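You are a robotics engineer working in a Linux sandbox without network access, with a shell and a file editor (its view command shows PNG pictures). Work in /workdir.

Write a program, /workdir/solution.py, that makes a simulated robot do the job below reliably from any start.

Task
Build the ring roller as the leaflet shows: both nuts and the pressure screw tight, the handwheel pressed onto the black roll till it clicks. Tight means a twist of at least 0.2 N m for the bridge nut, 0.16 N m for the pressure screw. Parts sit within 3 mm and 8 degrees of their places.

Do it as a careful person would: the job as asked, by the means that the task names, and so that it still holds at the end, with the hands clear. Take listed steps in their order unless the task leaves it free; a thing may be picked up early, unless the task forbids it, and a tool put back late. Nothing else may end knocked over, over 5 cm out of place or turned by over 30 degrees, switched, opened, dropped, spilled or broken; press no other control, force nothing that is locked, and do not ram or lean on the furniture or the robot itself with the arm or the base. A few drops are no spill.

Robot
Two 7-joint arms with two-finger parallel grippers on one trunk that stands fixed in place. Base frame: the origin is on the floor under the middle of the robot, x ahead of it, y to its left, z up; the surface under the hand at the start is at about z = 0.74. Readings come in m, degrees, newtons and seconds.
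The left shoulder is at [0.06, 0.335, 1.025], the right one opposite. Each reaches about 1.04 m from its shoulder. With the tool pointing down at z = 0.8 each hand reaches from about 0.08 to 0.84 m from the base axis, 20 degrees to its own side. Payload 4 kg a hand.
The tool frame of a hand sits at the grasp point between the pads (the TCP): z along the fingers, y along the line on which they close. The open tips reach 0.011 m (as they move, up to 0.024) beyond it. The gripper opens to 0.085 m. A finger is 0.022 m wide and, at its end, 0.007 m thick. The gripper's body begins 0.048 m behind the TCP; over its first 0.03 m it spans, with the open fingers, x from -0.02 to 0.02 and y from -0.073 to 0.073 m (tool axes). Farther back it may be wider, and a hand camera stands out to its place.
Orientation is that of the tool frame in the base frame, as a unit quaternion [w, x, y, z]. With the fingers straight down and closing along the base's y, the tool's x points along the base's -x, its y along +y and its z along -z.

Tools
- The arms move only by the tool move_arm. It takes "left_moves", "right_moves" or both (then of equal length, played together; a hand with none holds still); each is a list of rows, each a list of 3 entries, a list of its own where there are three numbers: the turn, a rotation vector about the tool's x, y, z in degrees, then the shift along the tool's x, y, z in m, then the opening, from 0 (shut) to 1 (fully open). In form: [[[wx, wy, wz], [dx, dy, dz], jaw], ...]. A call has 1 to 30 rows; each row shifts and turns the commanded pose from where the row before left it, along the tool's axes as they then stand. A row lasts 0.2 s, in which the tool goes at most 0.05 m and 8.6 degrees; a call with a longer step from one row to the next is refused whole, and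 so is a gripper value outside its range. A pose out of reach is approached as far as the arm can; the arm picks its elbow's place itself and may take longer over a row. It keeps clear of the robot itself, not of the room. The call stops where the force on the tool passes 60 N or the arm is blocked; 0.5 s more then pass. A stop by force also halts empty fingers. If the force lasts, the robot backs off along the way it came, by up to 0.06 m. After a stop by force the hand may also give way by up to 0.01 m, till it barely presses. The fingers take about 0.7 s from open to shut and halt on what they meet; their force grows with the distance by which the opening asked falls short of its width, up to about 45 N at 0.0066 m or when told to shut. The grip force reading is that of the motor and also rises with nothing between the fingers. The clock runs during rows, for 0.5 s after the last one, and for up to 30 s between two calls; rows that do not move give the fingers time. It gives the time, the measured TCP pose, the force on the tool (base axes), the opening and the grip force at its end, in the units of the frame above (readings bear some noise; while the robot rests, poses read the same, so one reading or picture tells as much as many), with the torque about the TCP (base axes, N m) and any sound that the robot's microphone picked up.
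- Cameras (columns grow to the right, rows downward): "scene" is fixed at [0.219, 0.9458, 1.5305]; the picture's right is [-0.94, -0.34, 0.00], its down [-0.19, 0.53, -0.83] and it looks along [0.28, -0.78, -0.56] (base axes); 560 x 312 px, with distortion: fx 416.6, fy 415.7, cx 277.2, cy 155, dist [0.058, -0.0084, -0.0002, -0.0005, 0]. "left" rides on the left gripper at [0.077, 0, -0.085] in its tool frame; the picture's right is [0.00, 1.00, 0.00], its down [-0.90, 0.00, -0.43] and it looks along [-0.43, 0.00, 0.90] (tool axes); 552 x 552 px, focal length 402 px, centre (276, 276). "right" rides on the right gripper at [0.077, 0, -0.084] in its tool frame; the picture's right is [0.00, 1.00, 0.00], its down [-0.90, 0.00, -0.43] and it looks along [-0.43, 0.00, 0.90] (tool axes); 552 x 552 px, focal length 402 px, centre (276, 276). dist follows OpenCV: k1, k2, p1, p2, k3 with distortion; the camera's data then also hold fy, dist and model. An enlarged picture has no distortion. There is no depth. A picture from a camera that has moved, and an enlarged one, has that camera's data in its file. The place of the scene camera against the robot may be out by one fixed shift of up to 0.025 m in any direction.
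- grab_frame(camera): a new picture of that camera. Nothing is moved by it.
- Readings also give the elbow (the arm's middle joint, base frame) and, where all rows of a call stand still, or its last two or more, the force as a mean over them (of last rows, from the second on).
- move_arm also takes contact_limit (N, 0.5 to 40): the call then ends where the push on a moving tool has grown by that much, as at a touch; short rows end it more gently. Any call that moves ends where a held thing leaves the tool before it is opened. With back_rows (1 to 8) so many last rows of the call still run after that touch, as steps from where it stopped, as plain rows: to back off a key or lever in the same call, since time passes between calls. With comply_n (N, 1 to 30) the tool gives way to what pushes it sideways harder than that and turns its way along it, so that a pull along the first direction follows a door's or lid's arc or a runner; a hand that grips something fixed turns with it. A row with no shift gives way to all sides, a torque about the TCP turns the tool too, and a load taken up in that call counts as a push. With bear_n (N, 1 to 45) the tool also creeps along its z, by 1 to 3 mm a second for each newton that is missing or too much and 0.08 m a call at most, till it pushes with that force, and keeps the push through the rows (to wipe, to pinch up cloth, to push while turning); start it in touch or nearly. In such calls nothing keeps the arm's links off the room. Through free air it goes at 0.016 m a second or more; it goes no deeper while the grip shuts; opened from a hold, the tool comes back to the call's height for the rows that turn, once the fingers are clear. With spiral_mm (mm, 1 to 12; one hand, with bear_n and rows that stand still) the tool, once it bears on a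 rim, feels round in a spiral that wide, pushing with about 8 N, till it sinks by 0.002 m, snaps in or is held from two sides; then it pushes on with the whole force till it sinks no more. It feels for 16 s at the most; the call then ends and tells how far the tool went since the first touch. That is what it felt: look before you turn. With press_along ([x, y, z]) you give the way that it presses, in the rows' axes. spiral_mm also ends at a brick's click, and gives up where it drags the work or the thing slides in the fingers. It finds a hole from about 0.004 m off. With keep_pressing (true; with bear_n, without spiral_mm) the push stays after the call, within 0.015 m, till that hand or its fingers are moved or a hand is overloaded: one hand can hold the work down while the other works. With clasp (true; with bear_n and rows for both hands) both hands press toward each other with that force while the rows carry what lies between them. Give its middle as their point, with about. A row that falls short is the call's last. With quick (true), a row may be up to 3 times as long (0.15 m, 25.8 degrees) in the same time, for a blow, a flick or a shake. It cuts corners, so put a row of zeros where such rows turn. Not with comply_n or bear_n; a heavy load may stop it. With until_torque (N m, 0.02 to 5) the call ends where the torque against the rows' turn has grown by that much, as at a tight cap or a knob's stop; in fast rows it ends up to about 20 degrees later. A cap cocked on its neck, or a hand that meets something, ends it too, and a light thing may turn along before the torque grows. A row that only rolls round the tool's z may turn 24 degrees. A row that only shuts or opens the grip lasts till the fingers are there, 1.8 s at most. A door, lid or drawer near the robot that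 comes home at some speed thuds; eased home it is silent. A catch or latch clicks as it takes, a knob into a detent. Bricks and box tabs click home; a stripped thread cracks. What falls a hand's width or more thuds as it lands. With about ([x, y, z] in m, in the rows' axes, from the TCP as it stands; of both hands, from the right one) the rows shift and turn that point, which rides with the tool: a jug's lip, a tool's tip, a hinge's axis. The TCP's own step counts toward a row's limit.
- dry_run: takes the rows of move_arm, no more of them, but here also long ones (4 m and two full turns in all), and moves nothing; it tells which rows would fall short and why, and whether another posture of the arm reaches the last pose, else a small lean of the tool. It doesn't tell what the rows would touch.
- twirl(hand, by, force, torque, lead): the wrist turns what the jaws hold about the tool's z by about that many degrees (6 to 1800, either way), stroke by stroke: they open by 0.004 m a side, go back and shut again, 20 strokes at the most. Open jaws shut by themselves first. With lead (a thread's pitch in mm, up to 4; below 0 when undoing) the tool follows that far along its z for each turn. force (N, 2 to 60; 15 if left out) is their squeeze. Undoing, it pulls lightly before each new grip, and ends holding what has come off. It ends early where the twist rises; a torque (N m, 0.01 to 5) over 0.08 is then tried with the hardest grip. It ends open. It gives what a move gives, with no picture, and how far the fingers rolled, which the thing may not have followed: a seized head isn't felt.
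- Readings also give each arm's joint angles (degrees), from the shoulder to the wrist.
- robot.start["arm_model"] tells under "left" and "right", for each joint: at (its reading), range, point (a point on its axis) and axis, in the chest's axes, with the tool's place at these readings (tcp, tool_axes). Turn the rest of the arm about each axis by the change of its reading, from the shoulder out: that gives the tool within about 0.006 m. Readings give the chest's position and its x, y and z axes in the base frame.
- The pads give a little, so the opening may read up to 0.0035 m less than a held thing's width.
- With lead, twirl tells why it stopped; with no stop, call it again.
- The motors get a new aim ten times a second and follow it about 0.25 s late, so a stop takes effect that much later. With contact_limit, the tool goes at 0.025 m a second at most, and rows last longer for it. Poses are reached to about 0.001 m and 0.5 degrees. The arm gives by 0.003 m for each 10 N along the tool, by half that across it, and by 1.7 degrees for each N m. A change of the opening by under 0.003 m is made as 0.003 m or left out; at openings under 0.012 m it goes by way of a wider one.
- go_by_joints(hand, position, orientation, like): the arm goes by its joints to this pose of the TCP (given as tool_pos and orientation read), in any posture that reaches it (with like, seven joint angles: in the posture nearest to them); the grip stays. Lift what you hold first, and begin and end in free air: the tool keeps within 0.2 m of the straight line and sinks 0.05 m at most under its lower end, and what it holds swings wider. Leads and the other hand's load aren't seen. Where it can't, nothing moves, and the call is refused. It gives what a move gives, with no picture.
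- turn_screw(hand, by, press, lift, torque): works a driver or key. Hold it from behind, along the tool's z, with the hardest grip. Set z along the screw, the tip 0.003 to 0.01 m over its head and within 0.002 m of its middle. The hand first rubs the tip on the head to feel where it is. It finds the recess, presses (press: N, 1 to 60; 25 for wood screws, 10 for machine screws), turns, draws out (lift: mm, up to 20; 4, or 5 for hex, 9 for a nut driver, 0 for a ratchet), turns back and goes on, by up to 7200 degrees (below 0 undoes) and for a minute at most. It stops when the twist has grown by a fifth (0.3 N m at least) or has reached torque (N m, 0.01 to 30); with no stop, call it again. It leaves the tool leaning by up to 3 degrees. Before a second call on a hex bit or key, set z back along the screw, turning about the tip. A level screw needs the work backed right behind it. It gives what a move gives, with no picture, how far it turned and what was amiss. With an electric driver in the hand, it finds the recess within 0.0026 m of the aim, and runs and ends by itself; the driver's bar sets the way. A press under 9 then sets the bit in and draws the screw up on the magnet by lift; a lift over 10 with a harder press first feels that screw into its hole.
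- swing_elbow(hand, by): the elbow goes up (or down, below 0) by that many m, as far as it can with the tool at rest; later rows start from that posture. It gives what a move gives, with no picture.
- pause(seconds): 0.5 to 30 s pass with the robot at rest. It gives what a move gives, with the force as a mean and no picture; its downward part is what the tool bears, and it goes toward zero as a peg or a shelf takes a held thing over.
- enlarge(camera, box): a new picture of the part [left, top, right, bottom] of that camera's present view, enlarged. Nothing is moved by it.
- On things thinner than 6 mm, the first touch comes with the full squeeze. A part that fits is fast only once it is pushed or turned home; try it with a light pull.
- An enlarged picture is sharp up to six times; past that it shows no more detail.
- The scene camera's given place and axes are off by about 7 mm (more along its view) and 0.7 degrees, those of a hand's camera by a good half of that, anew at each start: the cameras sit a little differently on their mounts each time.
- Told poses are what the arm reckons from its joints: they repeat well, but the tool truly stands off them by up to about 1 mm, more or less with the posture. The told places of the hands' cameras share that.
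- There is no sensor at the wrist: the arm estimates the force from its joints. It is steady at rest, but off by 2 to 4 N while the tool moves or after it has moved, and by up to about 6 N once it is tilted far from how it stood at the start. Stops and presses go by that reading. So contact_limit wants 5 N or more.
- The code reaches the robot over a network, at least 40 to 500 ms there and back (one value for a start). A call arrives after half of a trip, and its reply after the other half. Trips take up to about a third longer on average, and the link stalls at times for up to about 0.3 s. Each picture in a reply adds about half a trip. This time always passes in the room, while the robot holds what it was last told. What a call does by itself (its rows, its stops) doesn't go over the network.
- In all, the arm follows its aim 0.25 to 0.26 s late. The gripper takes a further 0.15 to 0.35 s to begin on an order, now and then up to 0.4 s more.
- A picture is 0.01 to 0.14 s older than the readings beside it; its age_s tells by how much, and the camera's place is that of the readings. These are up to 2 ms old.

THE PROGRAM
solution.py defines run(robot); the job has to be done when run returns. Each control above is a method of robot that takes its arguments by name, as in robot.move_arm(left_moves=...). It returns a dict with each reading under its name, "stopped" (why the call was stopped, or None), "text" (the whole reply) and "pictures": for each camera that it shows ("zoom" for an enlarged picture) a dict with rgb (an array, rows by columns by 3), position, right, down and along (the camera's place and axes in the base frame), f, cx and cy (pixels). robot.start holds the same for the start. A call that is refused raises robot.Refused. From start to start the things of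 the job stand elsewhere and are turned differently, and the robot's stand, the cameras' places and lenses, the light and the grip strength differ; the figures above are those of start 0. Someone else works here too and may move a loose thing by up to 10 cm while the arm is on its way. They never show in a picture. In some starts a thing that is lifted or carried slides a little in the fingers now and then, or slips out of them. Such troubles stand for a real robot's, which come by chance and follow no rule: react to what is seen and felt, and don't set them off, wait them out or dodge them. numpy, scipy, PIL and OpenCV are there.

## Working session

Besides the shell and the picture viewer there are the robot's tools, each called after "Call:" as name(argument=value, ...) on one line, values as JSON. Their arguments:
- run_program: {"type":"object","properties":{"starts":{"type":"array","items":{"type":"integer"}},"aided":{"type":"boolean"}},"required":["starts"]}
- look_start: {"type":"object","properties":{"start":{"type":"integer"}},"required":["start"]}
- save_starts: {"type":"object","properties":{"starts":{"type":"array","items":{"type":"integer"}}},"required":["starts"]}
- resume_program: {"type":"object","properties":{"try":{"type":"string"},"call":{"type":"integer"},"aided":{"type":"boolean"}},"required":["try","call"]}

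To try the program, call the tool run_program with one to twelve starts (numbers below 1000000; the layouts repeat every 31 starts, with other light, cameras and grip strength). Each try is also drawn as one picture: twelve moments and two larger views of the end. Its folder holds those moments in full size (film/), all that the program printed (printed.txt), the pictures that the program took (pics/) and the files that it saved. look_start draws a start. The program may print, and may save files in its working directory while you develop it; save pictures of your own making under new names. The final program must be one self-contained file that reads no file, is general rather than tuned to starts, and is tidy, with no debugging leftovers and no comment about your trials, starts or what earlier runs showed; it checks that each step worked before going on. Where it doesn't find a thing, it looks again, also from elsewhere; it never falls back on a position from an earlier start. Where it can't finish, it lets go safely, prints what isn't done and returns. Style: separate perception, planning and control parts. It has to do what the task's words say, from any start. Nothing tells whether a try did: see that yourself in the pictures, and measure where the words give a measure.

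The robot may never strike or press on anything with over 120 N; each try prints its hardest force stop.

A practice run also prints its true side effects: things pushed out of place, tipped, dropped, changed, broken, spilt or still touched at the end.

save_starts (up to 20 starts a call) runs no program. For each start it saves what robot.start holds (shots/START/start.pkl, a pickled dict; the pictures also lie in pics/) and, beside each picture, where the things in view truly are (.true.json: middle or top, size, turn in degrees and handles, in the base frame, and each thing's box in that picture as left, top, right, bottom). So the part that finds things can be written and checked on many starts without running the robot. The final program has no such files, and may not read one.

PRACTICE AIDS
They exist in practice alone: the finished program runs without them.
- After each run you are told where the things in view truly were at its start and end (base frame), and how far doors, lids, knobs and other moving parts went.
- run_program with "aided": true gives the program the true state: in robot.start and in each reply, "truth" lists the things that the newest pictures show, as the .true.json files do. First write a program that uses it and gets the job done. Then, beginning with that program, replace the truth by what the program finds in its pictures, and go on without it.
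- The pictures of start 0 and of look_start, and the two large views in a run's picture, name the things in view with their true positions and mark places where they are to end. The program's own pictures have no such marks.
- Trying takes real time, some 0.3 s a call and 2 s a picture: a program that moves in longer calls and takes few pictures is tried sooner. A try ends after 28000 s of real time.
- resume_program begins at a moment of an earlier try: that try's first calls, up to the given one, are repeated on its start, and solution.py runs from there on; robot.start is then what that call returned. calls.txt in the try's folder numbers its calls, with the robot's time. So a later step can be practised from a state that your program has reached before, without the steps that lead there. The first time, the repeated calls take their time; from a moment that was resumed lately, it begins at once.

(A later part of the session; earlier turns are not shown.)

```bash
cd /workdir && cat dev/src/40_hand.py dev/src/50_job.py
```

```text
# ======================================================================================
# Control
# ======================================================================================


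class Setback(Exception):
    """A move did not go as planned; the job looks again and tries anew."""


class Hand:
    """One arm with its gripper and camera. readings is shared with the other hand."""

    def __init__(self, robot, side, readings):
        self.robot, self.side, self.readings = robot, side, readings
        chest = pose_of(np.transpose(readings["chest axes"]), readings["chest position"])
        self.arm = Arm(readings["arm_model"][side], chest)
        self.lens = View(readings["pictures"][side])
        self.camera = inverse(self.pose) @ self.lens.told
        self.mount, self.tint, self.calibrated = np.eye(4), np.zeros(2), False
        self.aim, self.samples = self.pose, 1
        self.opening = FULL_OPENING
        self.load, self.grip, self.grip_width = None, None, 0.0

    def reading(self, name):
        return np.array(self.readings[f"{self.side}_{name}"], float)

    @property
    def pose(self):
        rotation = Rotation.from_quat(np.roll(self.reading("orientation"), -1)).as_matrix()
        return pose_of(rotation, self.reading("tool_pos"))

    @property
    def width(self):
        return float(self.reading("width"))

    @property
    def joints(self):
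        return np.radians(self.reading("joint angles"))

    def call(self, control, **arguments):
        try:
            reply = getattr(self.robot, control)(**arguments)
        except self.robot.Refused as refusal:
            raise Setback(f"{control} was refused: {refusal}") from refusal
        self.readings.update(reply)
        return reply

    def reckon(self, as_told=False):
        """Updates the pose at which the motors aim. The arm settles a little off it each time,
        so the readings are averaged for as long as the arm does as it is told."""
        near = distance(self.aim, self.pose) < 2.5 * MM and angle_apart(self.aim, self.pose) < 1.5
        self.samples = min(self.samples + 1, 6) if as_told and near else 1
        self.aim = blend(self.aim, self.pose, 1 / self.samples)

    def follow(self, poses, openings=None, **options):
        """Moves through the poses, one a row. Gives the last reply."""
        openings = openings or [self.opening] * len(poses)
        for first in range(0, len(poses), 30):
            rows, way = [], [self.aim] + list(poses[first:first + 30])
            for last, pose, self.opening in zip(way, way[1:], openings[first:]):
                step = inverse(last) @ pose
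                rows.append([np.round(np.degrees(vector_of(step)), 4).tolist(),
                             np.round(step[:3, 3], 6).tolist(),
                             float(np.clip(self.opening / FULL_OPENING, 0, 1))])
            reply = self.call("move_arm", **{f"{self.side}_moves": rows}, **options)
            self.aim = way[-1]
            if reply["stopped"]:
                self.aim = min(respaced(way, 0.005), key=lambda pose: rows_between(pose, self.pose))
            self.reckon("bear_n" not in options)
            self.check_load(reply)
            if reply["stopped"]:
                break
        return reply

    def check_load(self, reply):
        if self.load and (self.width < self.grip_width - 6 * MM or "left the" in str(reply["stopped"])):
            raise Setback(f"the {self.load.kind.name} slipped out of the fingers")

    def go(self, goal, step=0.04, **options):
        return self.follow(straight(self.aim, goal, step), **options)

    def lift(self, height):
        return self.go(moved(self.aim, height * Z))

    def raise_elbow(self, always):
        """Swings the elbow back up if it has drifted to one side."""
        upright = self.arm.skeleton(self.arm.posture(self.pose))
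        drift = np.linalg.norm(upright - self.arm.skeleton(self.joints), axis=1).max()
        if drift > (0.02 if always else 0.09) and (always or np.isfinite(self.arm.strain(self.pose))):
            self.call("swing_elbow", hand=self.side, by=0.25)
            self.reckon()

    def set_opening(self, opening):
        return self.follow([self.aim], [opening])

    def view(self, around=None):
        """A picture; enlarged to show the points around, if there are any."""
        if around is None:
            view = View(self.call("grab_frame", camera=self.side)["pictures"][self.side])
        else:
            self.lens.camera = self.pose @ self.camera @ self.mount
            pixels, size = self.lens.project(around), int(self.lens.size.min())
            side = int(np.clip(np.ptp(pixels, axis=0).max(), size / 6, size))
            corner = np.clip((pixels.min(0) + pixels.max(0) - side) / 2, 0, size - side).astype(int)
            view = View(self.call("enlarge", camera=self.side,
                                  box=[*corner.tolist(), *(corner + side).tolist()])["pictures"]["zoom"])
        return self.prepare(view)

    def prepare(self, view):
        """Tells a view of this camera how the camera sits, and that the hand is in its way."""
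        view.camera, view.tint = view.told @ self.mount, self.tint
        view.blockers = [(fingers(int(round(min(self.width, FULL_OPENING) / MM))), self.pose),
                         (PALM, self.pose)]
        return view


class Mover:
    """Moves the hands over the bench, one at a time, clear of everything on it."""

    def __init__(self, hands, bench):
        self.hands, self.bench, self.active = hands, bench, None

    def other(self, hand):
        return self.hands[hand is self.hands[0]]

    def travel(self, hand, goal, opening=None):
        other, lane = self.other(hand), lane_of(hand.arm, hand.joints, goal)
        if cdist(other.arm.skeleton(other.joints), lane).min() < 0.25:
            self._reach(other, resting_places(other.arm, lane, self.bench))
        if not self._reach(hand, [goal], opening):
            raise Setback(f"the {hand.side} arm has no clear way")
        self.active = hand

    def _reach(self, hand, goals, opening=None):
        """Goes to the first of the goals to which there is a way."""
        opening = hand.opening if opening is None else opening
        terrain, other = Terrain(self.bench, [hand.load]), self.other(hand)
        points = [whole_hand(max(opening, hand.width))]
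        if hand.load:
            points.append(apply(hand.grip, skin(hand.load.kind.shape, 7 * MM)))
        for attempt in range(2):
            hand.raise_elbow(always=attempt > 0)
            for goal in goals:
                path = plan_path(hand.arm, hand.joints, hand.aim, goal, np.vstack(points), terrain,
                                 other.arm.skeleton(other.joints))
                if path:
                    wait = len(path) // 3
                    reply = hand.follow(path, [hand.opening] * wait + [opening] * (len(path) - wait))
                    if reply["stopped"] or distance(hand.pose, goal) > 0.02:
                        raise Setback(f"the {hand.side} arm fell short: {reply['stopped']}")
                    return True
        return False


class Scout:
    """Looks for things with the hands' cameras, and keeps the bench up to date."""

    def __init__(self, mover):
        self.mover, self.hands, self.bench = mover, mover.hands, mover.bench

    def aim(self, target, ranges, towards=-Z, hands=None, unlike=()):
        """Brings a camera to bear on a target, with the hand turned unlike the given poses."""
        terrain, options = Terrain(self.bench), []
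        for hand in hands or self.hands:
            tools, costs = viewpoints(hand.arm, hand.pose, target, ranges, towards, terrain)
            for pose in unlike:
                costs += 12 * np.exp(np.sum(tools[:, :3, :3] * pose[:3, :3], (1, 2)) - 3)
                costs += 3 * np.exp(8 * (tools[:, :3, 2] @ pose[:3, 2] - 1))
            options += [(costs[k] + 2 * (hand is not self.mover.active), hand, tools[k]) for k in np.argsort(costs)[:4]]
        for _, hand, tool in sorted(options, key=lambda option: option[0]):
            if not unlike:
                self.calibrate(hand)
            try:
                self.mover.travel(hand, tool, FULL_OPENING)
                return hand
            except Setback:
                continue
        return None

    def calibrate(self, hand):
        """Finds how a hand's camera sits, the first time that it is needed."""
        if hand.calibrated:
            return
        origin, views, poses = self.bench.origin, [], [np.zeros((4, 4))]
        first = not self.mover.other(hand).calibrated
        for _ in range(8):
            if not self.aim(apply(origin, (0, 0, 0.04)), (0.3, 0.37, 0.45),
                            apply(origin, (0, 0.4, -1)) - origin[:3, 3], [hand], poses):
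                break
            poses.append(hand.pose)
            view = hand.view(apply(origin, FRAME.shape.corners * 1.3) if views else None)
            if not views:
                hand.tint = view.tint = board_tint(view, origin)
                contrast, rough = find_frame(view, origin[2, 3])
                if first and contrast > SURE:
                    origin = rough
            seen, score = fit_pose(FRAME.shape, origin, [view], WIDE_SEARCH, give=(3, 0.012))
            if score > LIKELY:
                origin = origin if views else seen
                views.append(view)
            if len(views) == 4:
                hand.mount, pose = calibrate(views, origin)
                hand.calibrated = True
                if first:
                    self.bench.origin = moved(swing(pose[:3, 2], Z) @ pose_of(pose[:3, :3]), pose[:3, 3])
                return
        raise Setback(f"the {hand.side} camera did not get a good look at the frame")

    def find_leaflet(self):
        for aside in (0, 0.5, -0.5):
            origin = self.bench.origin
            hand = self.aim(apply(origin, (0, 0.17, 0.02)), (0.45, 0.55), origin[:3, :3] @ (aside, 1, -1.2))
            if hand:
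                pose, score = find_leaflet(hand.view(), self.bench)
                if score > LIKELY:
                    self.bench.leaflet = pose
                    return

    def search(self, near):
        """Looks over the bench, outward from a point, till every part is accounted for."""
        bench = self.bench
        grid = itertools.product(*(np.arange(low + 0.015, high, 0.03) for low, high in WORK_SPAN.T))
        cells = np.array([bench.floor(apply(bench.origin, (x, y, 0))) + 0.012 * Z for x, y in grid])
        cells = cells[LEAFLET.gap(apply(inverse(bench.leaflet), cells)) > 0.005]
        for towards in ((0, 0.1, -1), (0.6, 0.5, -1), (-0.6, 0.3, -1)):
            unseen, last = cells, near
            while bench.missing() and len(unseen):
                crowd = (cdist(unseen, unseen) < 0.14).sum(1) / 60
                last = unseen[np.argmax(crowd - np.linalg.norm(unseen - last, axis=1)
                                        - np.linalg.norm(unseen - near, axis=1))]
                unseen = unseen[np.linalg.norm(unseen - last, axis=1) > 0.07]
                hand = self.aim(last, (0.36, 0.3, 0.45), bench.origin[:3, :3] @ towards)
                if hand:
                    view = hand.view()
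                    self.take_stock(hand, view)
                    unseen = unseen[~in_free_view(view, unseen)]

    def take_stock(self, hand, view):
        """Forgets the loose parts that are gone from a view, and notes those new in it."""
        bench = self.bench
        bench.parts = [part for part in bench.parts if part.seat or not is_gone(view, bench, part)]
        for colour, point, radius in strange_patches(view, bench):
            if in_free_view(view, point[None])[0] and any(kind.colour == colour for kind in bench.missing()):
                self.identify(hand.view(point + (radius + 0.014) * np.vstack([np.eye(3), -np.eye(3)])),
                              colour, point, radius)

    def identify(self, view, colour, point, radius):
        """Notes the parts that make up a patch of colour."""
        bench, kinds = self.bench, [kind for kind in LOOSE_KINDS if kind.colour == colour]
        for _ in range(3):
            merit, kind, pose = recognise(view, bench, kinds, point, radius)
            if merit < (LIKELY if kind in bench.missing() else SURE):
                return
            if kind not in bench.missing():
                loose = [part for part in bench.parts if part.kind is kind and not part.seat]
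                if not loose:
                    return
                bench.parts.remove(min(loose, key=lambda part: distance(part.pose, pose)))
            bench.parts.append(Part(kind, pose))
            rest = [patch for patch in strange_patches(view, bench, [colour])
                    if np.linalg.norm(patch[1] - point) < radius]
            if not rest:
                return
            _, point, radius = rest[0]


def find_bench(robot, hands):
    """Finds the frame roughly, bringing the hands closer together if no camera shows it."""
    level = TABLE_HEIGHT - TABLE_LEVEL
    views = [View(robot.start["pictures"]["scene"])]
    views += [hand.prepare(View(robot.start["pictures"][hand.side])) for hand in hands]
    for attempt in range(6):
        found = [find_frame(view, level) for view in views]
        contrast, pose = max(found[1:] if max(found[1][0], found[2][0]) > SURE else found,
                             key=lambda result: result[0])
        if contrast > SURE:
            return Bench(pose)
        hand, other = hands[attempt % 2], hands[1 - attempt % 2]
        towards = (other.pose[:3, 3] - hand.pose[:3, 3]) * (1, 1, 0)
        step = unit(towards) * np.clip(np.linalg.norm(towards) - 0.35, 0, 0.16)
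        hand.go(moved(hand.aim, step + 0.04 * Z))
        views = [View(hand.call("grab_frame", camera="scene")["pictures"]["scene"])]
        views += [each.view() for each in hands]
    raise Setback("the frame is nowhere to be seen")


class Fitter:
    """Picks parts up and puts them in their places."""

    def __init__(self, scout):
        self.scout, self.mover, self.hands, self.bench = scout, scout.mover, scout.hands, scout.bench

    def pick(self, hand, part, leg):
        """Looks at the part from close by, and takes it if it still lies as planned."""
        planned, terrain = part.pose, Terrain(self.bench, [part])
        opening = terrain.opening_for(leg.tool, leg.width)
        self.scout.calibrate(hand)
        self.mover.travel(hand, leg.tool @ shift(z=-LOOK_BACK), max(opening, 0.05))
        merit, pose = locate(hand.view(surroundings(part, 0.012)), self.bench, part)
        if merit < LIKELY:
            self.bench.parts.remove(part)
            raise Setback(f"the {part.kind.name} is no longer there")
        part.pose = pose
        tool = pose @ inverse(planned) @ leg.tool
        if distance(tool, leg.tool) > 6 * MM or angle_apart(tool, leg.tool) > 7:
            raise Setback(f"the {part.kind.name} lies differently")
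        tool = moved(tool, Z * next((rise for rise in np.arange(0, 2.1, 0.5) * MM
                                     if terrain.fits_hand(moved(tool, rise * Z), leg.width)[0]), 0))
        hand.opening = opening
        hand.follow([tool @ shift(z=-back) for back in np.linspace(LOOK_BACK - 0.01, 0, 7)],
                    contact_limit=9)
        if distance(hand.pose, tool) > 3 * MM:
            raise Setback(f"the fingers met something beside the {part.kind.name}")
        hand.set_opening(0.0)
        if not -5 * MM < hand.width - leg.width < 3 * MM:
            hand.set_opening(opening)
            raise Setback(f"the fingers did not shut on the {part.kind.name} as planned")
        grip = inverse(hand.pose) @ part.pose
        aimed = inverse(tool) @ part.pose
        hand.load, hand.grip_width = part, hand.width
        hand.grip = moved(aimed, (grip - aimed)[:3, 3] * (1, 0, 1))
        hand.go(moved(hand.aim, 0.025 * Z), step=0.015)

    def sight(self, hand, host, host_pose, spot):
        """Measures how the load sits in the fingers, and gives the pose of the thing that is
        to take it, both from one picture."""
        part = hand.load
        part.pose = hand.pose @ hand.grip
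        around = surroundings(part, 0.005)
        if host:
            around = np.vstack([around, spot + box((-0.035, 0.035), (-0.035, 0.035), [0])])
        view = hand.view(around)
        merit, part.pose = locate_in_hand(view, part, hand.pose)
        if merit < LIKELY:
            raise Setback(f"the {part.kind.name} can't be made out in the fingers")
        hand.grip = inverse(hand.pose) @ part.pose
        if not host:
            return None
        score, pose = locate_host(view, self.bench, host, host_pose)
        if score < LIKELY:
            raise Setback(f"the {host.name} can't be made out")
        return pose

    def put_down(self, hand, target):
        """Sets the load down on the board or in a cradle."""
        part = hand.load
        self.mover.travel(hand, moved(target, 0.03 * Z) @ inverse(hand.grip))
        self.sight(hand, None, None, None)
        tool = target @ inverse(hand.grip)
        hand.go(moved(tool, 8 * MM * Z), step=0.015)
        hand.go(moved(tool, -1.5 * MM * Z), step=0.003, contact_limit=5)
        self.let_go(hand, 0.03)
        part.pose = target

    def let_go(self, hand, rise):
        part, hand.load = hand.load, None
        part.pose = hand.pose @ hand.grip
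        hand.opening = Terrain(self.bench, [part]).opening_for(hand.pose, hand.grip_width + MM)
        hand.follow([hand.aim] + straight(hand.aim, moved(hand.aim, rise * Z), 0.02))

    def insert(self, hand, seat, target):
        """Brings the load into its seat, or to the start of its thread. Gives its pose when home."""
        part, host = hand.load, self.bench.host(seat)
        place, way = inverse(host) @ target, host[:3, :3] @ seat.way
        goal = seat.depth - 2.5 * MM if seat.pitch or seat.kind is WHEEL else 0.0
        self.mover.travel(hand, moved(target, -way * (seat.depth + 0.01)) @ inverse(hand.grip))
        for attempt in range(5):
            target = self.sight(hand, seat.host, host, target[:3, 3] - way * seat.depth) @ place
            tool = target @ inverse(hand.grip)
            hand.go(moved(tool, -way * (seat.depth + 5 * MM)))
            hand.go(moved(tool, way * (MM - goal)), step=0.004, contact_limit=7)
            short = (tool - hand.pose)[:3, 3] @ way
            if short < goal + 3 * MM:
                return target
            hand.go(moved(hand.aim, -way * (seat.depth + 0.008 - short)), step=0.015)
        raise Setback(f"the {part.kind.name} does not go in")

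    def carry(self, part, leg):
        hand, seat = self.hands[leg.arm], leg.goal.seat
        target = leg.end @ inverse(leg.tool) @ part.pose
        self.pick(hand, part, leg)
        if seat is None:
            self.put_down(hand, target)
            return
        target = self.insert(hand, seat, target)
        if seat.pitch:
            self.screw_home(hand, seat, target)
        elif seat.kind is WHEEL:
            self.press_home(hand, seat, target)
        self.let_go(hand, seat.depth + 0.02)
        self.confirm(hand, part, seat, target)

    def confirm(self, hand, part, seat, target):
        """Checks in a picture that a part sits in its seat."""
        part.pose = target
        view = hand.view(surroundings(part, 0.02))
        host = self.bench.host(seat)
        _, seen = locate_host(view, self.bench, seat.host, host)
        seated = seen @ seat.place @ inverse(host @ seat.place) @ target
        merit, part.pose = locate_seated(view, self.bench, part, seated)
        if merit < LIKELY or distance(part.pose, seated) > 2 * MM:
            raise Setback(f"the {part.kind.name} does not sit right")
        part.pose = host @ inverse(seen) @ seated
        part.seat = None if seat is IN_STAND else seat

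    def recover(self):
        for hand in self.hands:
            if hand.load:
                raise RuntimeError("recover with load")

    def fill(self, seat):
        """Gets a part of the right kind into the seat, by as many carries as it takes."""
        dislikes, near = [], self.bench.origin[:3, 3]
        for _ in range(5):
            try:
                self.scout.search(near)
                loose = [part for part in self.bench.parts if part.kind is seat.kind and not part.seat]
                legs = [(first_leg(part, seat, self.bench, [hand.arm for hand in self.hands], dislikes), part)
                        for part in loose]
                legs = [(leg, part) for leg, part in legs if leg]
                if not legs:
                    raise RuntimeError("no way")
                leg, part = min(legs, key=lambda option: option[0].cost)
                near = part.pose[:3, 3]
                self.carry(part, leg)
                if part.seat is seat:
                    return
            except Setback as setback:
                print(f"{seat.name}: {setback}")
                self.recover()
        raise RuntimeError("gave up")
```

```bash
cd /workdir && cat dev/tail.py dev/main_x.py dev/lg.sh dev/views.py dev/off.py dev/lib.py dev/ed.py dev/build.sh
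```

```text
# ---------------------------------------------------------------- dev harness (not in the final file)
import pickle, time, traceback, os
np.set_printoptions(precision=2, suppress=True, linewidth=200)
KINDS = {k.name: k for k in LOOSE_KINDS + (FRAME,)}
SEATS = {s.name: s for s in LEAFLET_STEPS + [IN_STAND]}
class Dev:
    calls = 0; t = 0; t0 = time.time(); n = 0; job = None; truth = None; logf = None; loud = False
def log(*a):
    if Dev.logf is None: Dev.logf = open('log.txt', 'a')
    print(f'[{Dev.calls} {Dev.t:.0f}s]', *a, file=Dev.logf, flush=True)
class Spy:
    def __init__(s, robot): s.r = robot; s.start = robot.start; s.Refused = robot.Refused
    def __getattr__(s, name):
        def f(**k):
            Dev.calls += 1
            r = getattr(s.r, name)(**k)
            Dev.t = r.get('t', Dev.t)
            if r.get('truth'): Dev.truth = r['truth']
            if 'left_tool_pos' in r:
                h = k.get('hand') or ('left' if 'left_moves' in k else 'right')
                rows = k.get(h + '_moves', [])
                extra = {a: b for a, b in r.items() if not a.startswith(('left_', 'right_', 'chest')) and 'joints allow' not in a and a not in ('t', 'text', 'pictures', 'stopped', 'truth')}
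                log('   ', name, h[0], len(rows), {a: b for a, b in k.items() if 'moves' not in a and a != 'hand'} or '', 'p', r[h + '_tool_pos'], 'F', r[h + '_contact_force'], 'T', r[h + '_wrist_torque'], 'w', r[h + '_width'], 'q', np.round(r[h + '_joint angles']).astype(int), r['stopped'] or '', extra or '')
            return r
        return f
def bench_state(b):
    return dict(origin=b.origin, leaflet=b.leaflet, parts=[(p.kind.name, p.pose, p.seat and p.seat.name) for p in b.parts])
def bench_from(d):
    b = Bench(d['origin']); b.leaflet = d['leaflet']; b.parts = [Part(KINDS[k], p, s and SEATS[s]) for k, p, s in d['parts']]; return b
def checkpoint(job, name):
    hs = [dict(aim=h.aim, samples=h.samples, camera=h.camera, mount=h.mount, tint=h.tint, calibrated=h.calibrated, opening=h.opening, grip=h.grip, grip_width=h.grip_width,
               load=job.bench.parts.index(h.load) if h.load in job.bench.parts else None) for h in job.hands]
    pickle.dump(dict(start=Dev.start, bench=bench_state(job.bench), hands=hs, calls=Dev.calls, readings={k: v for k, v in job.hands[0].readings.items() if k != 'pictures'}), open(f'ck_{name.replace(" ", "_")}.pkl', 'wb'))
    log('CHECKPOINT', name, 'calls', Dev.calls, f'real {time.time() - Dev.t0:.0f}')
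def restore(robot, path):
    d = pickle.load(open(path, 'rb')); Dev.start = d['start']; Dev.calls = d['calls']
    rd = dict(d['start']); hands = [Hand(robot, s, rd) for s in ('left', 'right')]
    rd.update(d['readings']); rd.update({k: v for k, v in robot.start.items() if k != 'pictures'})
    b = bench_from(d['bench'])
    for h, s in zip(hands, d['hands']):
        h.aim = h.pose; h.__dict__.update(s); h.load = None if s['load'] is None else b.parts[s['load']]
    return Fitter(Scout(Mover(hands, b)))
def local(p):
    L = inverse(Dev.job.bench.origin) @ p
    return f'{L[:3, 3] * 1000} z{L[:3, 2]} x{L[:3, 0]}'
def wrap(name, show, cls=None):
    old = getattr(cls, name) if cls else globals()[name]
    def f(*a, **k):
        t = time.time(); r = old(*a, **k)
        m = show(r, *a, **k)
        if m: log(name, m, f'({time.time() - t:.1f}s)')
        return r
    setattr(cls, name, f) if cls else globals().__setitem__(name, f)
def keep_view(v, hand, *a):
    Dev.n = Dev.calls; v.n = Dev.n
    ok, jpg = cv2.imencode('.png', v.rgb)
    pickle.dump(dict(png=jpg, f=v.f, centre=v.centre, told=v.told, camera=v.camera, tint=v.tint, tool=hand.pose, width=hand.width, side=hand.side,
                     bench=Dev.job and bench_state(Dev.job.bench), truth=Dev.truth, load=hand.load and (hand.load.kind.name, hand.grip)), open(f'v{Dev.n:04d}.pkl', 'wb'))
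wrap('view', keep_view, Hand)
def vs_truth(kind, pose):
    if not Dev.truth or kind is None: return ''
    T = Dev.truth['things'] if isinstance(Dev.truth, dict) else Dev.truth
    c = apply(pose, kind.shape.middle); t = min(T, key=lambda t: np.linalg.norm(c - t['centre']))
    return f"| truth {t['name']} d{(c - t['centre']) * 1000} tilt {angle_between(pose[:3, 2], Z):.0f}/{t['tilt']}"
wrap('recognise', lambda r, v, *a: f'v{v.n} {r[0]:.2f} ' + (f'{r[1].name} {local(r[2])} {vs_truth(r[1], r[2])}' if r[1] else ''))
wrap('locate', lambda r, v, b, p: f'v{v.n} {r[0]:.2f} {p.kind.name} moved {(r[1] - p.pose)[:3, 3] * 1000} {angle_apart(r[1], p.pose):.1f}d {vs_truth(p.kind, r[1])}')
wrap('locate_in_hand', lambda r, v, p, T: f'v{v.n} {r[0]:.2f} tool-d {T[:3, :3].T @ (apply(r[1], p.kind.shape.middle) - apply(p.pose, p.kind.shape.middle)) * 1000} {np.degrees(T[:3, :3].T @ vector_of(r[1] @ inverse(p.pose)))}')
wrap('locate_host', lambda r, v, b, k, p: f'v{v.n} {r[0]:.2f} {k.name} d {(inverse(p) @ r[1])[:3, 3] * 1000} {np.degrees(vector_of(inverse(p) @ r[1]))}')
wrap('locate_seated', lambda r, v, b, p, s: f'v{v.n} {r[0]:.2f} d {b.origin[:3, :3].T @ (r[1] - s)[:3, 3] * 1000} {angle_apart(r[1], s):.1f}d')
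wrap('calibrate', lambda r, vs, p: f'mount {np.degrees(vector_of(r[0]))} {r[0][:3, 3] * 1000} frame {r[1][:3, 3] * 1000} z {r[1][:3, 2] * 57.3} yaw {np.degrees(np.arctan2(r[1][1, 0], r[1][0, 0])):.2f}')
wrap('find_leaflet', lambda r, v, b: f'v{v.n} {r[1]:.2f} {local(r[0])}')
wrap('carry', lambda r, s, p, leg: 'done', Fitter)
_pick = Fitter.pick
def pick(s, hand, part, leg):
    log('LEG', part.kind.name, hand.side, f'cost {leg.cost:.1f} w {leg.width * 1000:.0f} from', local(part.pose), 'to', leg.goal.seat.name if leg.goal.seat else local(leg.goal.pose), f'tilts {angle_between(leg.tool[:3, 2], -Z):.0f} {angle_between(leg.end[:3, 2], -Z):.0f}')
    return _pick(s, hand, part, leg)
Fitter.pick = pick
_go = Hand.go
def go(s, goal, *a, **k):
    r = _go(s, goal, *a, **k)
    if Dev.job: log('        off', Dev.job.bench.origin[:3, :3].T @ (s.pose - goal)[:3, 3] * 1000, f'{angle_apart(s.pose, goal):.2f}d')
    return r
Hand.go = go
_print = print
def print(*a, **k):
    if 'file' not in k: log('PRINT', *a)
    if "file" in k or Dev.loud: _print(*a, **k)
def begin(robot):
    Dev.start = robot.start
    rd = dict(robot.start); hands = [Hand(robot, s, rd) for s in ('left', 'right')]
    Dev.job = job = Fitter(Scout(Mover(hands, find_bench(robot, hands))))
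    job.scout.calibrate(min(hands, key=lambda h: np.linalg.norm(h.arm.shoulder - job.bench.origin[:3, 3])))
    job.scout.find_leaflet()
    return job
def height(self, hand, part, host, target):
    view = hand.view(surroundings(part, 0.03))
    best = max((fit_pose(part.kind.shape, moved(part.pose, dz * MM * Z), [view], NEAR_SEARCH, self.bench.bodies([part]), give=(1, (MM, MM, 3 * MM))) for dz in (-4, -2, 0, 2)), key=lambda r: r[1])
    part.pose = best[0]
    T = [t for t in (Dev.truth['things'] if isinstance(Dev.truth, dict) else Dev.truth) if np.linalg.norm(part.pose[:2, 3] - t['centre'][:2]) < .01 and t['name'] == part.kind.name]
    log('HEIGHT', f'{best[1]:.2f}', local(part.pose), [(t['centre'], t['yaw'], t['tilt'], t['foot_top_z']) for t in T])
def screw_home(self, hand, seat, target):
    part = hand.load; part.pose = hand.pose @ hand.grip
    log('thread at', local(part.pose), 'tool', local(hand.pose)); height(self, hand, part, None, target)
    if VAR % 2:
        hand.follow([hand.aim @ turn(Z, 8 * k) for k in range(1, 12)], bear_n=6); height(self, hand, part, None, target)
    else:
        hand.go(moved(hand.aim, -1.5 * MM * Z))
    for k in range(9):
        r = hand.call('twirl', hand=hand.side, by=360 if k < 2 else 720, force=20, torque=0.32, lead=1.25 + (VAR // 2) * .75)
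        hand.reckon(); hand.opening = hand.width
        log('TWIRL', r['text'][:60], '...', [l for l in r['text'].split('\n') if not l.startswith(('left_', 'right_', 'chest', 't:', 'truth')) and 'allow' not in l][:6])
        height(self, hand, part, None, target)
        if 'twist' in r['text'].split('truth')[0] and 'torque' not in 'x' and part.pose[2, 3] < target[2, 3] + .003: break
        tool = moved(hand.aim, Z * ((part.pose @ inverse(hand.grip))[2, 3] - hand.aim[2, 3]))
        if distance(tool, hand.aim) > 1.5 * MM: hand.go(tool)
    hand.grip = inverse(hand.pose) @ part.pose; hand.grip_width = min(hand.grip_width, hand.width)
def press_home(self, hand, seat, target):
    part = hand.load; way = self.bench.origin[:3, :3] @ seat.way
    tool = target @ inverse(hand.grip)
    for lim in (12, 20, 30, 40):
        r = hand.go(moved(tool, way * 8 * MM), step=.002, contact_limit=lim)
        log('PRESS', lim, local(hand.pose @ hand.grip), r.get('sound'), [l for l in r['text'].split('\n') if not l.startswith(('left_', 'right_', 'chest', 't:', 'truth')) and 'allow' not in l][:4])
        hand.view(surroundings(part, 0.05))
        if 'click' in r['text']: break
Fitter.screw_home = screw_home; Fitter.press_home = press_home
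def recover(self):
    for hand in self.hands:
        if hand.load:
            if hand.width < hand.grip_width - 6 * MM:
                self.bench.parts.remove(hand.load); hand.load = None; continue
            r = place_to_let_go(hand.load, hand.grip, hand.grip_width, self.bench, hand.arm)
            self.put_down(hand, r[1] @ hand.grip)
Fitter.recover = recover
def run(robot):
    global VAR
    VAR = {519: 0}.get(int(robot.start['left_tool_pos'][0] * 1000), int(os.getcwd().split('start')[-1]) % 4)
    robot = Spy(robot)
    try:
        job = begin(robot)
        for k, seat in enumerate(LEAFLET_STEPS):
            if k in (0, 1, 2, 3, 4, 5): continue
            try:
                job.fill(seat); checkpoint(job, f'{k}')
            except RuntimeError as e:
                print(seat.name, e)
    except Exception:
        print(traceback.format_exc()[-500:])
#!/bin/bash
# short log of a run: lg.sh run start [width]
grep -v "  move_arm [lr] [0-9]*  p\|   off \|carry done" /workdir/runs/$(printf %03d $1)_start$2/log.txt | cut -c1-${3:-190}
# usage: views.py run n1 n2 ... : overlay of what the program believed
exec(open('/workdir/dev/lib.py').read())
KINDS = {k.name: k for k in LOOSE_KINDS + (FRAME,)}
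SEATS = {s.name: s for s in LEAFLET_STEPS + [IN_STAND]}
def bench_from(d):
    b = Bench(d['origin']); b.leaflet = d['leaflet']; b.parts = [Part(KINDS[k], p, s and SEATS.get(s)) for k, p, s in d['parts']]; return b
def vload(run, n):
    f = rundir(run) + f'/v{int(n):04d}.pkl'
    d = pickle.load(open(f, 'rb'))
    v = View.__new__(View); v.rgb = cv2.imdecode(d['png'], 1); v.f = d['f']; v.centre = d['centre']; v.told = d['told']; v.camera = d['camera']; v.tint = d['tint']
    v.size = np.array(v.rgb.shape[1::-1]); v._slopes = {}; v.d = d; v.n = int(n)
    v.blockers = [(fingers(int(round(min(d['width'], FULL_OPENING) / MM))), d['tool']), (PALM, d['tool'])]
    v.bench = d['bench'] and bench_from(d['bench']); v.tool = d['tool']
    return v
def draw(v, bodies, colour=(0,255,255), im=None):
    im = v.rgb.copy() if im is None else im
    for k, (sh, po) in enumerate(bodies):
        if not isinstance(sh, Shape): continue
        if np.linalg.norm(po[:3,3]-v.eye) > .7: continue
        _, px, n = v.edges(sh, po, bodies[:k] + bodies[k+1:])
        for p in px: cv2.circle(im, tuple(np.round(p*8).astype(int)), 7, colour, -1, cv2.LINE_AA, 3)
    return im
if __name__ == '__main__':
    a = sys.argv[1:]; plain = a[0] == 'p'; a = a[plain:]
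    ims = []
    for n in a[1:]:
        v = vload(a[0], n)
        im = v.rgb.copy() if plain else draw(v, v.bench.bodies())
        im = np.ascontiguousarray(im[::-1, ::-1]); cv2.putText(im, n, (3, 14), 0, .5, (255, 255, 0), 2); ims.append(im)
    sheet(ims, min(len(ims), 3), rot=False)
# offline: restore a checkpoint without robot
exec(open('/workdir/dev/lib.py').read())
_t = open('/workdir/dev/tail.py').read(); exec(_t[:_t.index('def wrap(')])
class NoRobot:
    start = {}; Refused = KeyError
def ck(run, name):
    Dev.job = restore(NoRobot(), rundir(run) + f'/ck_{name}.pkl'); return Dev.job
import pickle,sys,time,json,glob
for f in sorted(glob.glob('/workdir/dev/src/*.py')): exec(compile(open(f).read(),f,'exec'))
from PIL import Image
np.set_printoptions(precision=4,suppress=True,linewidth=200)
_s=open('/workdir/dev/lib0.py').read(); exec(_s[_s.index('def load'):])
def rundir(run):
    a = str(run).split(':'); return glob.glob(f'/workdir/runs/{int(a[0]):03d}_start' + (a[1] if a[1:] else '*'))[0]
def sub(f, a, b):
    f = '/workdir/dev/' + (f if f.endswith('.py') else {'0':'src/00_head','1':'src/10_models','2':'src/20_see','25':'src/25_find','3':'src/30_plan','4':'src/40_hand','5':'src/50_job'}[f] + '.py')
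    s = open(f).read(); assert s.count(a) == 1, (f, a[:60], s.count(a)); open(f, 'w').write(s.replace(a, b))
def span(f, a, b, new):
    "replaces from the start of a up to (not including) b; b None = end"
    f = '/workdir/dev/' + (f if f.endswith('.py') else {'0':'src/00_head','1':'src/10_models','2':'src/20_see','25':'src/25_find','3':'src/30_plan','4':'src/40_hand','5':'src/50_job'}[f] + '.py')
    s = open(f).read(); assert s.count(a) == 1, (f, a[:60], s.count(a)); i = s.index(a); j = len(s) if b is None else s.index(b, i + 1)
    open(f, 'w').write(s[:i] + new + s[j:])
#!/bin/bash
# usage: build.sh [main-file]  -> solution.py = src + dev tail + main ; no argument: final file
cd /workdir
if [ -z "$1" ]; then cat dev/src/*.py > solution.py; else cat dev/src/*.py dev/tail.py "$1" > solution.py; fi
python3 -c "compile(open('solution.py').read(),'s','exec')" && wc -l solution.py
```

```bash
cd /workdir && grep -n "TWIRL\|HEIGHT\|thread at\|PRINT\|LEG\|CHECK" runs/015_start19/log.txt | cut -c1-420 | head -80
```

```text
45:[52 72s] LEG bearing block left cost 3.7 w 19 from [-230.26   62.73    0.25] z[-0. -0.  1.] x[-0.89  0.45 -0.  ] to back middle block tilts 10 10
72:[76 128s] PRINT back middle block: the bearing block does not sit right
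73:[76 128s] LEG bearing block left cost 5.2 w 19 from [-1.48 31.87 50.93] z[ 0.   -0.03  1.  ] x[ 1.    0.01 -0.  ] to back middle block tilts 10 10
92:[87 147s] CHECKPOINT 6 calls 87 real 210
93:[87 147s] LEG bearing block right cost 3.9 w 19 from [-149.33  -12.66    1.22] z[-0.  0.  1.] x[-0.44 -0.9  -0.  ] to front middle block tilts 10 10
112:[99 174s] CHECKPOINT 7 calls 99 real 261
113:[99 174s] LEG drive roll right cost 0.3 w 38 from [355.65  60.38  24.09] z[-0. -1. -0.] x[-0.  0. -1.] to drive roll tilts 0 0
132:[110 193s] CHECKPOINT 8 calls 110 real 296
133:[110 193s] LEG yoke right cost 0.4 w 24 from [ -74.76 -158.02   -1.35] z[0.07 0.02 1.  ] x[-0.97 -0.23  0.07] to yoke tilts 4 0
151:[121 210s] CHECKPOINT 9 calls 121 real 326
152:[121 210s] LEG bridge plate right cost 2.5 w 58 from [-269.41 -156.34    0.66] z[0. 0. 1.] x[-0.84 -0.54  0.  ] to bridge plate tilts 0 0
158:[126 220s] PRINT bridge plate: the fingers did not shut on the bridge plate as planned
159:[126 220s] LEG bridge plate right cost 2.5 w 58 from [-270.57 -156.33    0.97] z[ 0. -0.  1.] x[-0.84 -0.55 -0.  ] to bridge plate tilts 0 0
165:[131 229s] PRINT bridge plate: the fingers did not shut on the bridge plate as planned
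166:[131 229s] LEG bridge plate right cost 2.5 w 58 from [-272.75 -157.63    1.07] z[ 0. -0.  1.] x[-0.85 -0.52 -0.  ] to bridge plate tilts 0 0
172:[136 238s] PRINT bridge plate: the fingers did not shut on the bridge plate as planned
173:[136 238s] LEG bridge plate right cost 2.5 w 58 from [-275.37 -158.68    1.36] z[ 0. -0.  1.] x[-0.86 -0.51 -0.  ] to bridge plate tilts 0 0
180:[141 247s] PRINT bridge plate: the fingers did not shut on the bridge plate as planned
181:[141 247s] LEG bridge plate right cost 2.5 w 58 from [-278.47 -159.88    1.07] z[ 0. -0.  1.] x[-0.88 -0.47 -0.  ] to bridge plate tilts 0 0
187:[146 256s] PRINT bridge plate: the fingers did not shut on the bridge plate as planned
188:[146 256s] PRINT bridge plate gave up
189:[146 256s] LEG bridge nut left cost 0.0 w 27 from [-355.37   33.27   -0.84] z[-0. -0.  1.] x[-0.08  1.    0.  ] to back nut tilts 0 0
194:[149 268s] PRINT back nut: the bridge nut is no longer there
197:[152 271s] LEG bridge nut left cost 1.1 w 27 from [-357.75   34.46    0.84] z[ 0.03 -0.1   0.99] x[-0.08  0.99  0.11] to back nut tilts 6 0
211:[161 290s] thread at [-20.67  30.95 123.55] z[ 0. -0.  1.] x[ 0.61 -0.79 -0.  ] tool [-20.97  30.61 154.32] z[ 0.01  0.01 -1.  ] x[ 1.   -0.    0.01]
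212:[162 290s] HEIGHT 0.73 [-20.83  30.91 123.54] z[0. 0. 1.] x[ 0.61 -0.79 -0.  ] [([0.495, 0.017, 0.884], -171.0, 0, [0.873, 0.895])]
214:[164 293s] HEIGHT 0.68 [-20.56  30.94 119.8 ] z[ 0. -0.  1.] x[ 0.61 -0.79 -0.  ] [([0.495, 0.018, 0.88], 102.0, 0, [0.869, 0.891])]
216:[165 326s] TWIRL t: 325.5
219:[166 326s] HEIGHT 0.70 [-20.48  30.7  118.92] z[ 0.   -0.01  1.  ] x[ 0.61 -0.79 -0.01] [([0.495, 0.018, 0.879], 102.0, 0, [0.868, 0.89])]
221:[167 358s] TWIRL t: 358.2
224:[168 358s] HEIGHT 0.70 [-20.29  30.73 117.54] z[ 0.   -0.01  1.  ] x[ 0.61 -0.79 -0.01] [([0.495, 0.018, 0.878], 102.0, 0, [0.867, 0.889])]
228:[170 419s] TWIRL t: 418.9
231:[171 419s] HEIGHT 0.70 [-20.51  30.63 114.84] z[ 0.   -0.01  1.  ] x[ 0.61 -0.79 -0.01] [([0.495, 0.018, 0.875], 101.0, 0, [0.864, 0.886])]
233:[172 487s] TWIRL t: 487.2
236:[173 487s] HEIGHT 0.72 [-20.96  31.23 112.8 ] z[ 0.01 -0.01  1.  ] x[ 0.61 -0.79 -0.01] [([0.495, 0.018, 0.873], 175.0, 0, [0.862, 0.884])]
241:[175 489s] CHECKPOINT 11 calls 175 real 1032
242:[175 489s] LEG bridge nut left cost 3.0 w 27 from [-352.73 -105.85    1.25] z[-0. -0.  1.] x[-0.08  1.    0.  ] to front nut tilts 0 0
256:[184 509s] thread at [ 19.29 -29.12 123.77] z[ 0. -0.  1.] x[-0.01 -1.   -0.  ] tool [ 18.35 -29.18 154.92] z[ 0.    0.01 -1.  ] x[ 0.98 -0.18  0.  ]
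257:[185 509s] HEIGHT 0.72 [ 19.08 -28.97 123.74] z[ 0. -0.  1.] x[-0.01 -1.   -0.  ] [([0.432, -0.016, 0.883], -80.0, 0, [0.872, 0.894])]
259:[187 512s] HEIGHT 0.70 [ 19.09 -29.57 120.1 ] z[ 0.   -0.01  1.  ] x[-0.01 -1.   -0.01] [([0.432, -0.017, 0.88], -168.0, 0, [0.869, 0.891])]
261:[188 545s] TWIRL t: 544.9
264:[189 545s] HEIGHT 0.65 [ 19.18 -29.77 119.09] z[ 0.01 -0.01  1.  ] x[-0.01 -1.   -0.01] [([0.432, -0.017, 0.879], -170.0, 0, [0.868, 0.89])]
266:[190 578s] TWIRL t: 578.3
269:[191 578s] HEIGHT 0.68 [ 19.09 -29.76 117.89] z[ 0.01 -0.01  1.  ] x[-0.01 -1.   -0.01] [([0.432, -0.017, 0.878], -171.0, 0, [0.867, 0.889])]
271:[192 638s] TWIRL t: 637.7
274:[193 638s] HEIGHT 0.67 [ 18.99 -30.   115.72] z[ 0.01 -0.01  1.  ] x[-0.01 -1.   -0.01] [([0.432, -0.017, 0.875], -176.0, 0, [0.864, 0.886])]
276:[194 704s] TWIRL t: 704.4
279:[195 704s] HEIGHT 0.70 [ 18.32 -29.39 112.27] z[ 0.02 -0.01  1.  ] x[-0.01 -1.   -0.01] [([0.432, -0.017, 0.873], -96.0, 0, [0.862, 0.884])]
284:[197 706s] CHECKPOINT 12 calls 197 real 1589
285:[197 706s] LEG pressure screw right cost 22.4 w 34 from [98.75 89.94  2.42] z[ 0.96 -0.07  0.26] x[ 0.26 -0.   -0.97] to stand tilts 15 60
305:[209 732s] LEG pressure screw right cost 1.9 w 34 from [195.97 -94.64   7.  ] z[-0.  0.  1.] x[-0.94 -0.35  0.  ] to pressure screw tilts 0 0
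309:[211 738s] PRINT pressure screw: the pressure screw is no longer there
334:[247 793s] LEG pressure screw right cost 1.9 w 34 from [195.9  -94.75   6.33] z[0. 0. 1.] x[-0.97 -0.26  0.  ] to pressure screw tilts 0 0
338:[249 798s] PRINT pressure screw: the pressure screw is no longer there
370:[295 870s] LEG pressure screw right cost 2.0 w 34 from [195.84 -94.71   6.23] z[0. 0. 1.] x[-0.97 -0.26  0.  ] to pressure screw tilts 0 0
374:[297 876s] PRINT pressure screw: the pressure screw is no longer there
403:[338 944s] LEG pressure screw right cost 2.0 w 34 from [196.   -94.74   6.18] z[0. 0. 1.] x[-0.97 -0.26  0.  ] to pressure screw tilts 0 0
407:[340 950s] PRINT pressure screw: the pressure screw is no longer there
408:[340 950s] PRINT pressure screw gave up
465:[418 1069s] LEG handwheel left cost 1.6 w 58 from [ 370.82 -103.07   28.85] z[ 0.  1. -0.] x[-0. -0. -1.] to handwheel tilts 10 0
468:[420 1077s] PRINT handwheel: the left arm has no clear way
469:[420 1077s] LEG handwheel left cost 1.6 w 58 from [ 370.82 -103.07   28.85] z[ 0.  1. -0.] x[-0. -0. -1.] to handwheel tilts 10 0
472:[422 1080s] PRINT handwheel: the left arm has no clear way
473:[422 1080s] LEG handwheel left cost 1.6 w 58 from [ 370.82 -103.07   28.85] z[ 0.  1. -0.] x[-0. -0. -1.] to handwheel tilts 10 0
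475:[423 1082s] PRINT handwheel: the left arm has no clear way
476:[423 1082s] LEG handwheel left cost 1.6 w 58 from [ 370.82 -103.07   28.85] z[ 0.  1. -0.] x[-0. -0. -1.] to handwheel tilts 10 0
478:[424 1084s] PRINT handwheel: the left arm has no clear way
479:[424 1084s] LEG handwheel left cost 1.6 w 58 from [ 370.82 -103.07   28.85] z[ 0.  1. -0.] x[-0. -0. -1.] to handwheel tilts 10 0
481:[425 1086s] PRINT handwheel: the left arm has no clear way
482:[425 1086s] PRINT handwheel gave up
```

```bash
cd /workdir && sed -n '152,158p;205,241p' runs/015_start19/log.txt | cut -c1-700; echo; sed -n '60,72p' runs/015_start19/log.txt | cut -c1-300
```

```text
[121 210s] LEG bridge plate right cost 2.5 w 58 from [-269.41 -156.34    0.66] z[0. 0. 1.] x[-0.84 -0.54  0.  ] to bridge plate tilts 0 0
[122 213s]     move_arm r 10  p [0.3281, 0.2809, 0.8443] F [1.0, 0.0, -0.4] T [0.07, 0.22, 0.03] w 0.0742 q [ 66  60  -1  45   1  75 -38]  
[123 213s] locate v123 0.83 bridge plate moved [0.1  1.16 0.31] 0.0d | truth bridge plate d[0.47 0.04 1.4 ] tilt 0/0 (0.1s)
[124 217s]     move_arm r 7 {'contact_limit': 9} p [0.329, 0.2817, 0.7752] F [1.2, -0.1, -0.4] T [-0.08, 0.23, 0.09] w 0.0742 q [ 66  64  -1  49   1  67 -38]  
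[125 218s]     move_arm r 1  p [0.3282, 0.2843, 0.7817] F [-0.2, 0.4, 6.9] T [-0.07, 0.29, 0.0] w 0.0195 q [ 66  64  -1  49   1  67 -38]  
[126 220s]     move_arm r 1  p [0.3282, 0.2841, 0.7817] F [1.5, -0.2, -1.1] T [0.07, 0.32, -0.06] w 0.0742 q [ 66  64  -1  49   1  67 -38]  
[126 220s] PRINT bridge plate: the fingers did not shut on the bridge plate as planned
[159 288s] locate_in_hand v159 0.76 tool-d [-0.08 -0.12  0.27] [-0.47 -0.45  0.  ] (0.0s)
[159 288s] locate_host v159 0.73 frame d [-0.47  0.75  0.54] [-0.03 -0.03 -0.09] (0.1s)
[160 289s]     move_arm l 1  p [0.4956, 0.0184, 0.9129] F [1.4, 1.3, 1.7] T [-0.15, 0.19, 0.23] w 0.0262 q [ 20  40 -28  79  19  65  45]  
[160 289s]         off [-0.54  0.2  -0.06] 0.20d
[161 290s]     move_arm l 3 {'contact_limit': 7} p [0.4954, 0.018, 0.905] F [0.5, 1.2, 0.7] T [0.02, 0.17, 0.2] w 0.0262 q [ 20  40 -28  80  20  64  45]  
[161 290s]         off [-0.13  0.03  0.54] 0.25d
[161 290s] thread at [-20.67  30.95 123.55] z[ 0. -0.  1.] x[ 0.61 -0.79 -0.  ] tool [-20.97  30.61 154.32] z[ 0.01  0.01 -1.  ] x[ 1.   -0.    0.01]
[162 290s] HEIGHT 0.73 [-20.83  30.91 123.54] z[0. 0. 1.] x[ 0.61 -0.79 -0.  ] [([0.495, 0.017, 0.884], -171.0, 0, [0.873, 0.895])]
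[163 293s]     move_arm l 11 {'bear_n': 6} p [0.4958, 0.0179, 0.9007] F [-1.5, 1.9, 4.5] T [-0.1, 0.12, 0.26] w 0.0262 q [ 10  47 -49  80  36  69 121]  
[164 293s] HEIGHT 0.68 [-20.56  30.94 119.8 ] z[ 0. -0.  1.] x[ 0.61 -0.79 -0.  ] [([0.495, 0.018, 0.88], 102.0, 0, [0.869, 0.891])]
[165 326s]     twirl l 0 {'by': 360, 'force': 20, 'torque': 0.32, 'lead': 2.0} p [0.4955, 0.018, 0.8989] F [0.0, -0.4, 1.4] T [0.38, 0.05, 0.08] w 0.0403 q [ 11  46 -46  80  34  68 123]  {'fingers rolled': 360.0, 'strokes': 3}
[165 326s] TWIRL t: 325.5
left_tool_pos: [0.4955, 0.018, 0.8989]
left_orienta ... ['fingers rolled: 360.0', 'strokes: 3']
[166 326s] HEIGHT 0.70 [-20.48  30.7  118.92] z[ 0.   -0.01  1.  ] x[ 0.61 -0.79 -0.01] [([0.495, 0.018, 0.879], 102.0, 0, [0.868, 0.89])]
[167 358s]     twirl l 0 {'by': 360, 'force': 20, 'torque': 0.32, 'lead': 2.0} p [0.495, 0.018, 0.8974] F [0.4, -0.7, 1.4] T [0.42, 0.02, 0.19] w 0.039 q [ 11  46 -45  80  32  67 124]  {'fingers rolled': 360.0, 'strokes': 3}
[167 358s] TWIRL t: 358.2
left_tool_pos: [0.495, 0.018, 0.8974]
left_orientat ... ['fingers rolled: 360.0', 'strokes: 3']
[168 358s] HEIGHT 0.70 [-20.29  30.73 117.54] z[ 0.   -0.01  1.  ] x[ 0.61 -0.79 -0.01] [([0.495, 0.018, 0.878], 102.0, 0, [0.867, 0.889])]
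[169 359s]     move_arm l 1  p [0.495, 0.0182, 0.899] F [0.6, -0.4, 1.1] T [0.23, 0.05, -0.06] w 0.039 q [ 11  46 -46  80  32  67 124]  
[169 359s]         off [-0.2  -0.02  0.02] 0.10d
[170 419s]     twirl l 0 {'by': 720, 'force': 20, 'torque': 0.32, 'lead': 2.0} p [0.4965, 0.0181, 0.897] F [1.0, 0.5, 0.5] T [0.11, 0.35, -0.04] w 0.0397 q [ 11  46 -44  79  32  68 125]  {'fingers rolled': 720.0, 'strokes': 5}
[170 419s] TWIRL t: 418.9
left_tool_pos: [0.4965, 0.0181, 0.897]
left_orienta ... ['fingers rolled: 720.0', 'strokes: 5']
[171 419s] HEIGHT 0.70 [-20.51  30.63 114.84] z[ 0.   -0.01  1.  ] x[ 0.61 -0.79 -0.01] [([0.495, 0.018, 0.875], 101.0, 0, [0.864, 0.886])]
[172 487s]     twirl l 0 {'by': 720, 'force': 20, 'torque': 0.32, 'lead': 2.0} p [0.4959, 0.0177, 0.893] F [1.5, 1.7, 0.0] T [-0.02, 0.19, 0.14] w 0.0403 q [ 29  39 -11  80   7  62  12] the twist at the wrist rose to the torque asked for {'fingers rolled': 629.0, 'strokes': 6}
[172 487s] TWIRL t: 487.2
left_tool_pos: [0.4959, 0.0177, 0.893]
left_orienta ... ['fingers rolled: 629.0', 'strokes: 6', 'stopped: the twist at the wrist rose to the torque asked for']
[173 487s] HEIGHT 0.72 [-20.96  31.23 112.8 ] z[ 0.01 -0.01  1.  ] x[ 0.61 -0.79 -0.01] [([0.495, 0.018, 0.873], 175.0, 0, [0.862, 0.884])]
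[174 489s]     move_arm l 3  p [0.496, 0.017, 0.9271] F [-0.9, -0.5, 1.4] T [0.14, -0.03, -0.03] w 0.0435 q [ 29  37 -11  77   7  67  12]  
[175 489s] locate_host v175 0.81 frame d [-0.68  0.94  0.5 ] [ 0.01 -0.08 -0.14] (0.1s)
[175 489s] locate_seated v175 0.75 d [ 0.27 -0.45  0.18] 1.2d (0.0s)
[175 489s] carry done (583.0s)
[175 489s] CHECKPOINT 11 calls 175 real 1032

[70 116s]     move_arm l 2  p [0.5427, 0.2226, 0.8086] F [1.6, -2.1, 1.5] T [0.48, 0.3, -0.02] w 0.0189 q [ 35  41  25  99 -10  40 -67]  
[70 116s]         off [-0.02  0.22  0.48] 0.31d
[71 121s]     move_arm l 24  p [0.4936, 0.0001, 0.8971] F [-0.2, 1.7, 0.2] T [-0.17, 0.12, 0.11] w 0.0189 q [ 17  39 -26  84   9  54  52]  
[72 121s] locate_in_hand v72 0.84 tool-d [-0.12 -0.19  0.2 ] [ 0.19 -0.38  0.07] (0.0s)
[72 121s] locate_host v72 0.69 frame d [-0.9   0.94  0.46] [-0.04 -0.06 -0.1 ] (0.1s)
[73 122s]     move_arm l 1  p [0.4947, 0.0021, 0.8926] F [-0.4, 1.9, 0.7] T [-0.17, -0.1, 0.31] w 0.0189 q [ 16  40 -26  85   9  54  54]  
[73 122s]         off [-0.65  0.32  0.55] 0.29d
[74 126s]     move_arm l 15 {'contact_limit': 7} p [0.494, 0.0012, 0.8357] F [0.7, 2.3, 3.9] T [-0.26, 0.42, 0.32] w 0.0189 q [ 17  44 -25  88  11  46  53]  
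[74 126s]         off [ 0.31 -0.31  1.65] 0.14d
[75 128s]     move_arm l 5  p [0.4943, 0.0023, 0.9069] F [0.6, 2.2, 1.3] T [-0.33, 0.02, -0.04] w 0.0365 q [ 16  38 -27  84   9  56  54]  
[76 128s] locate_host v76 0.88 frame d [-0.69  1.06  0.71] [-0.1  -0.04 -0.09] (0.1s)
[76 128s] locate_seated v76 0.50 d [ 0.1  -0.26 -2.16] 1.8d (0.0s)
[76 128s] PRINT back middle block: the bearing block does not sit right
```

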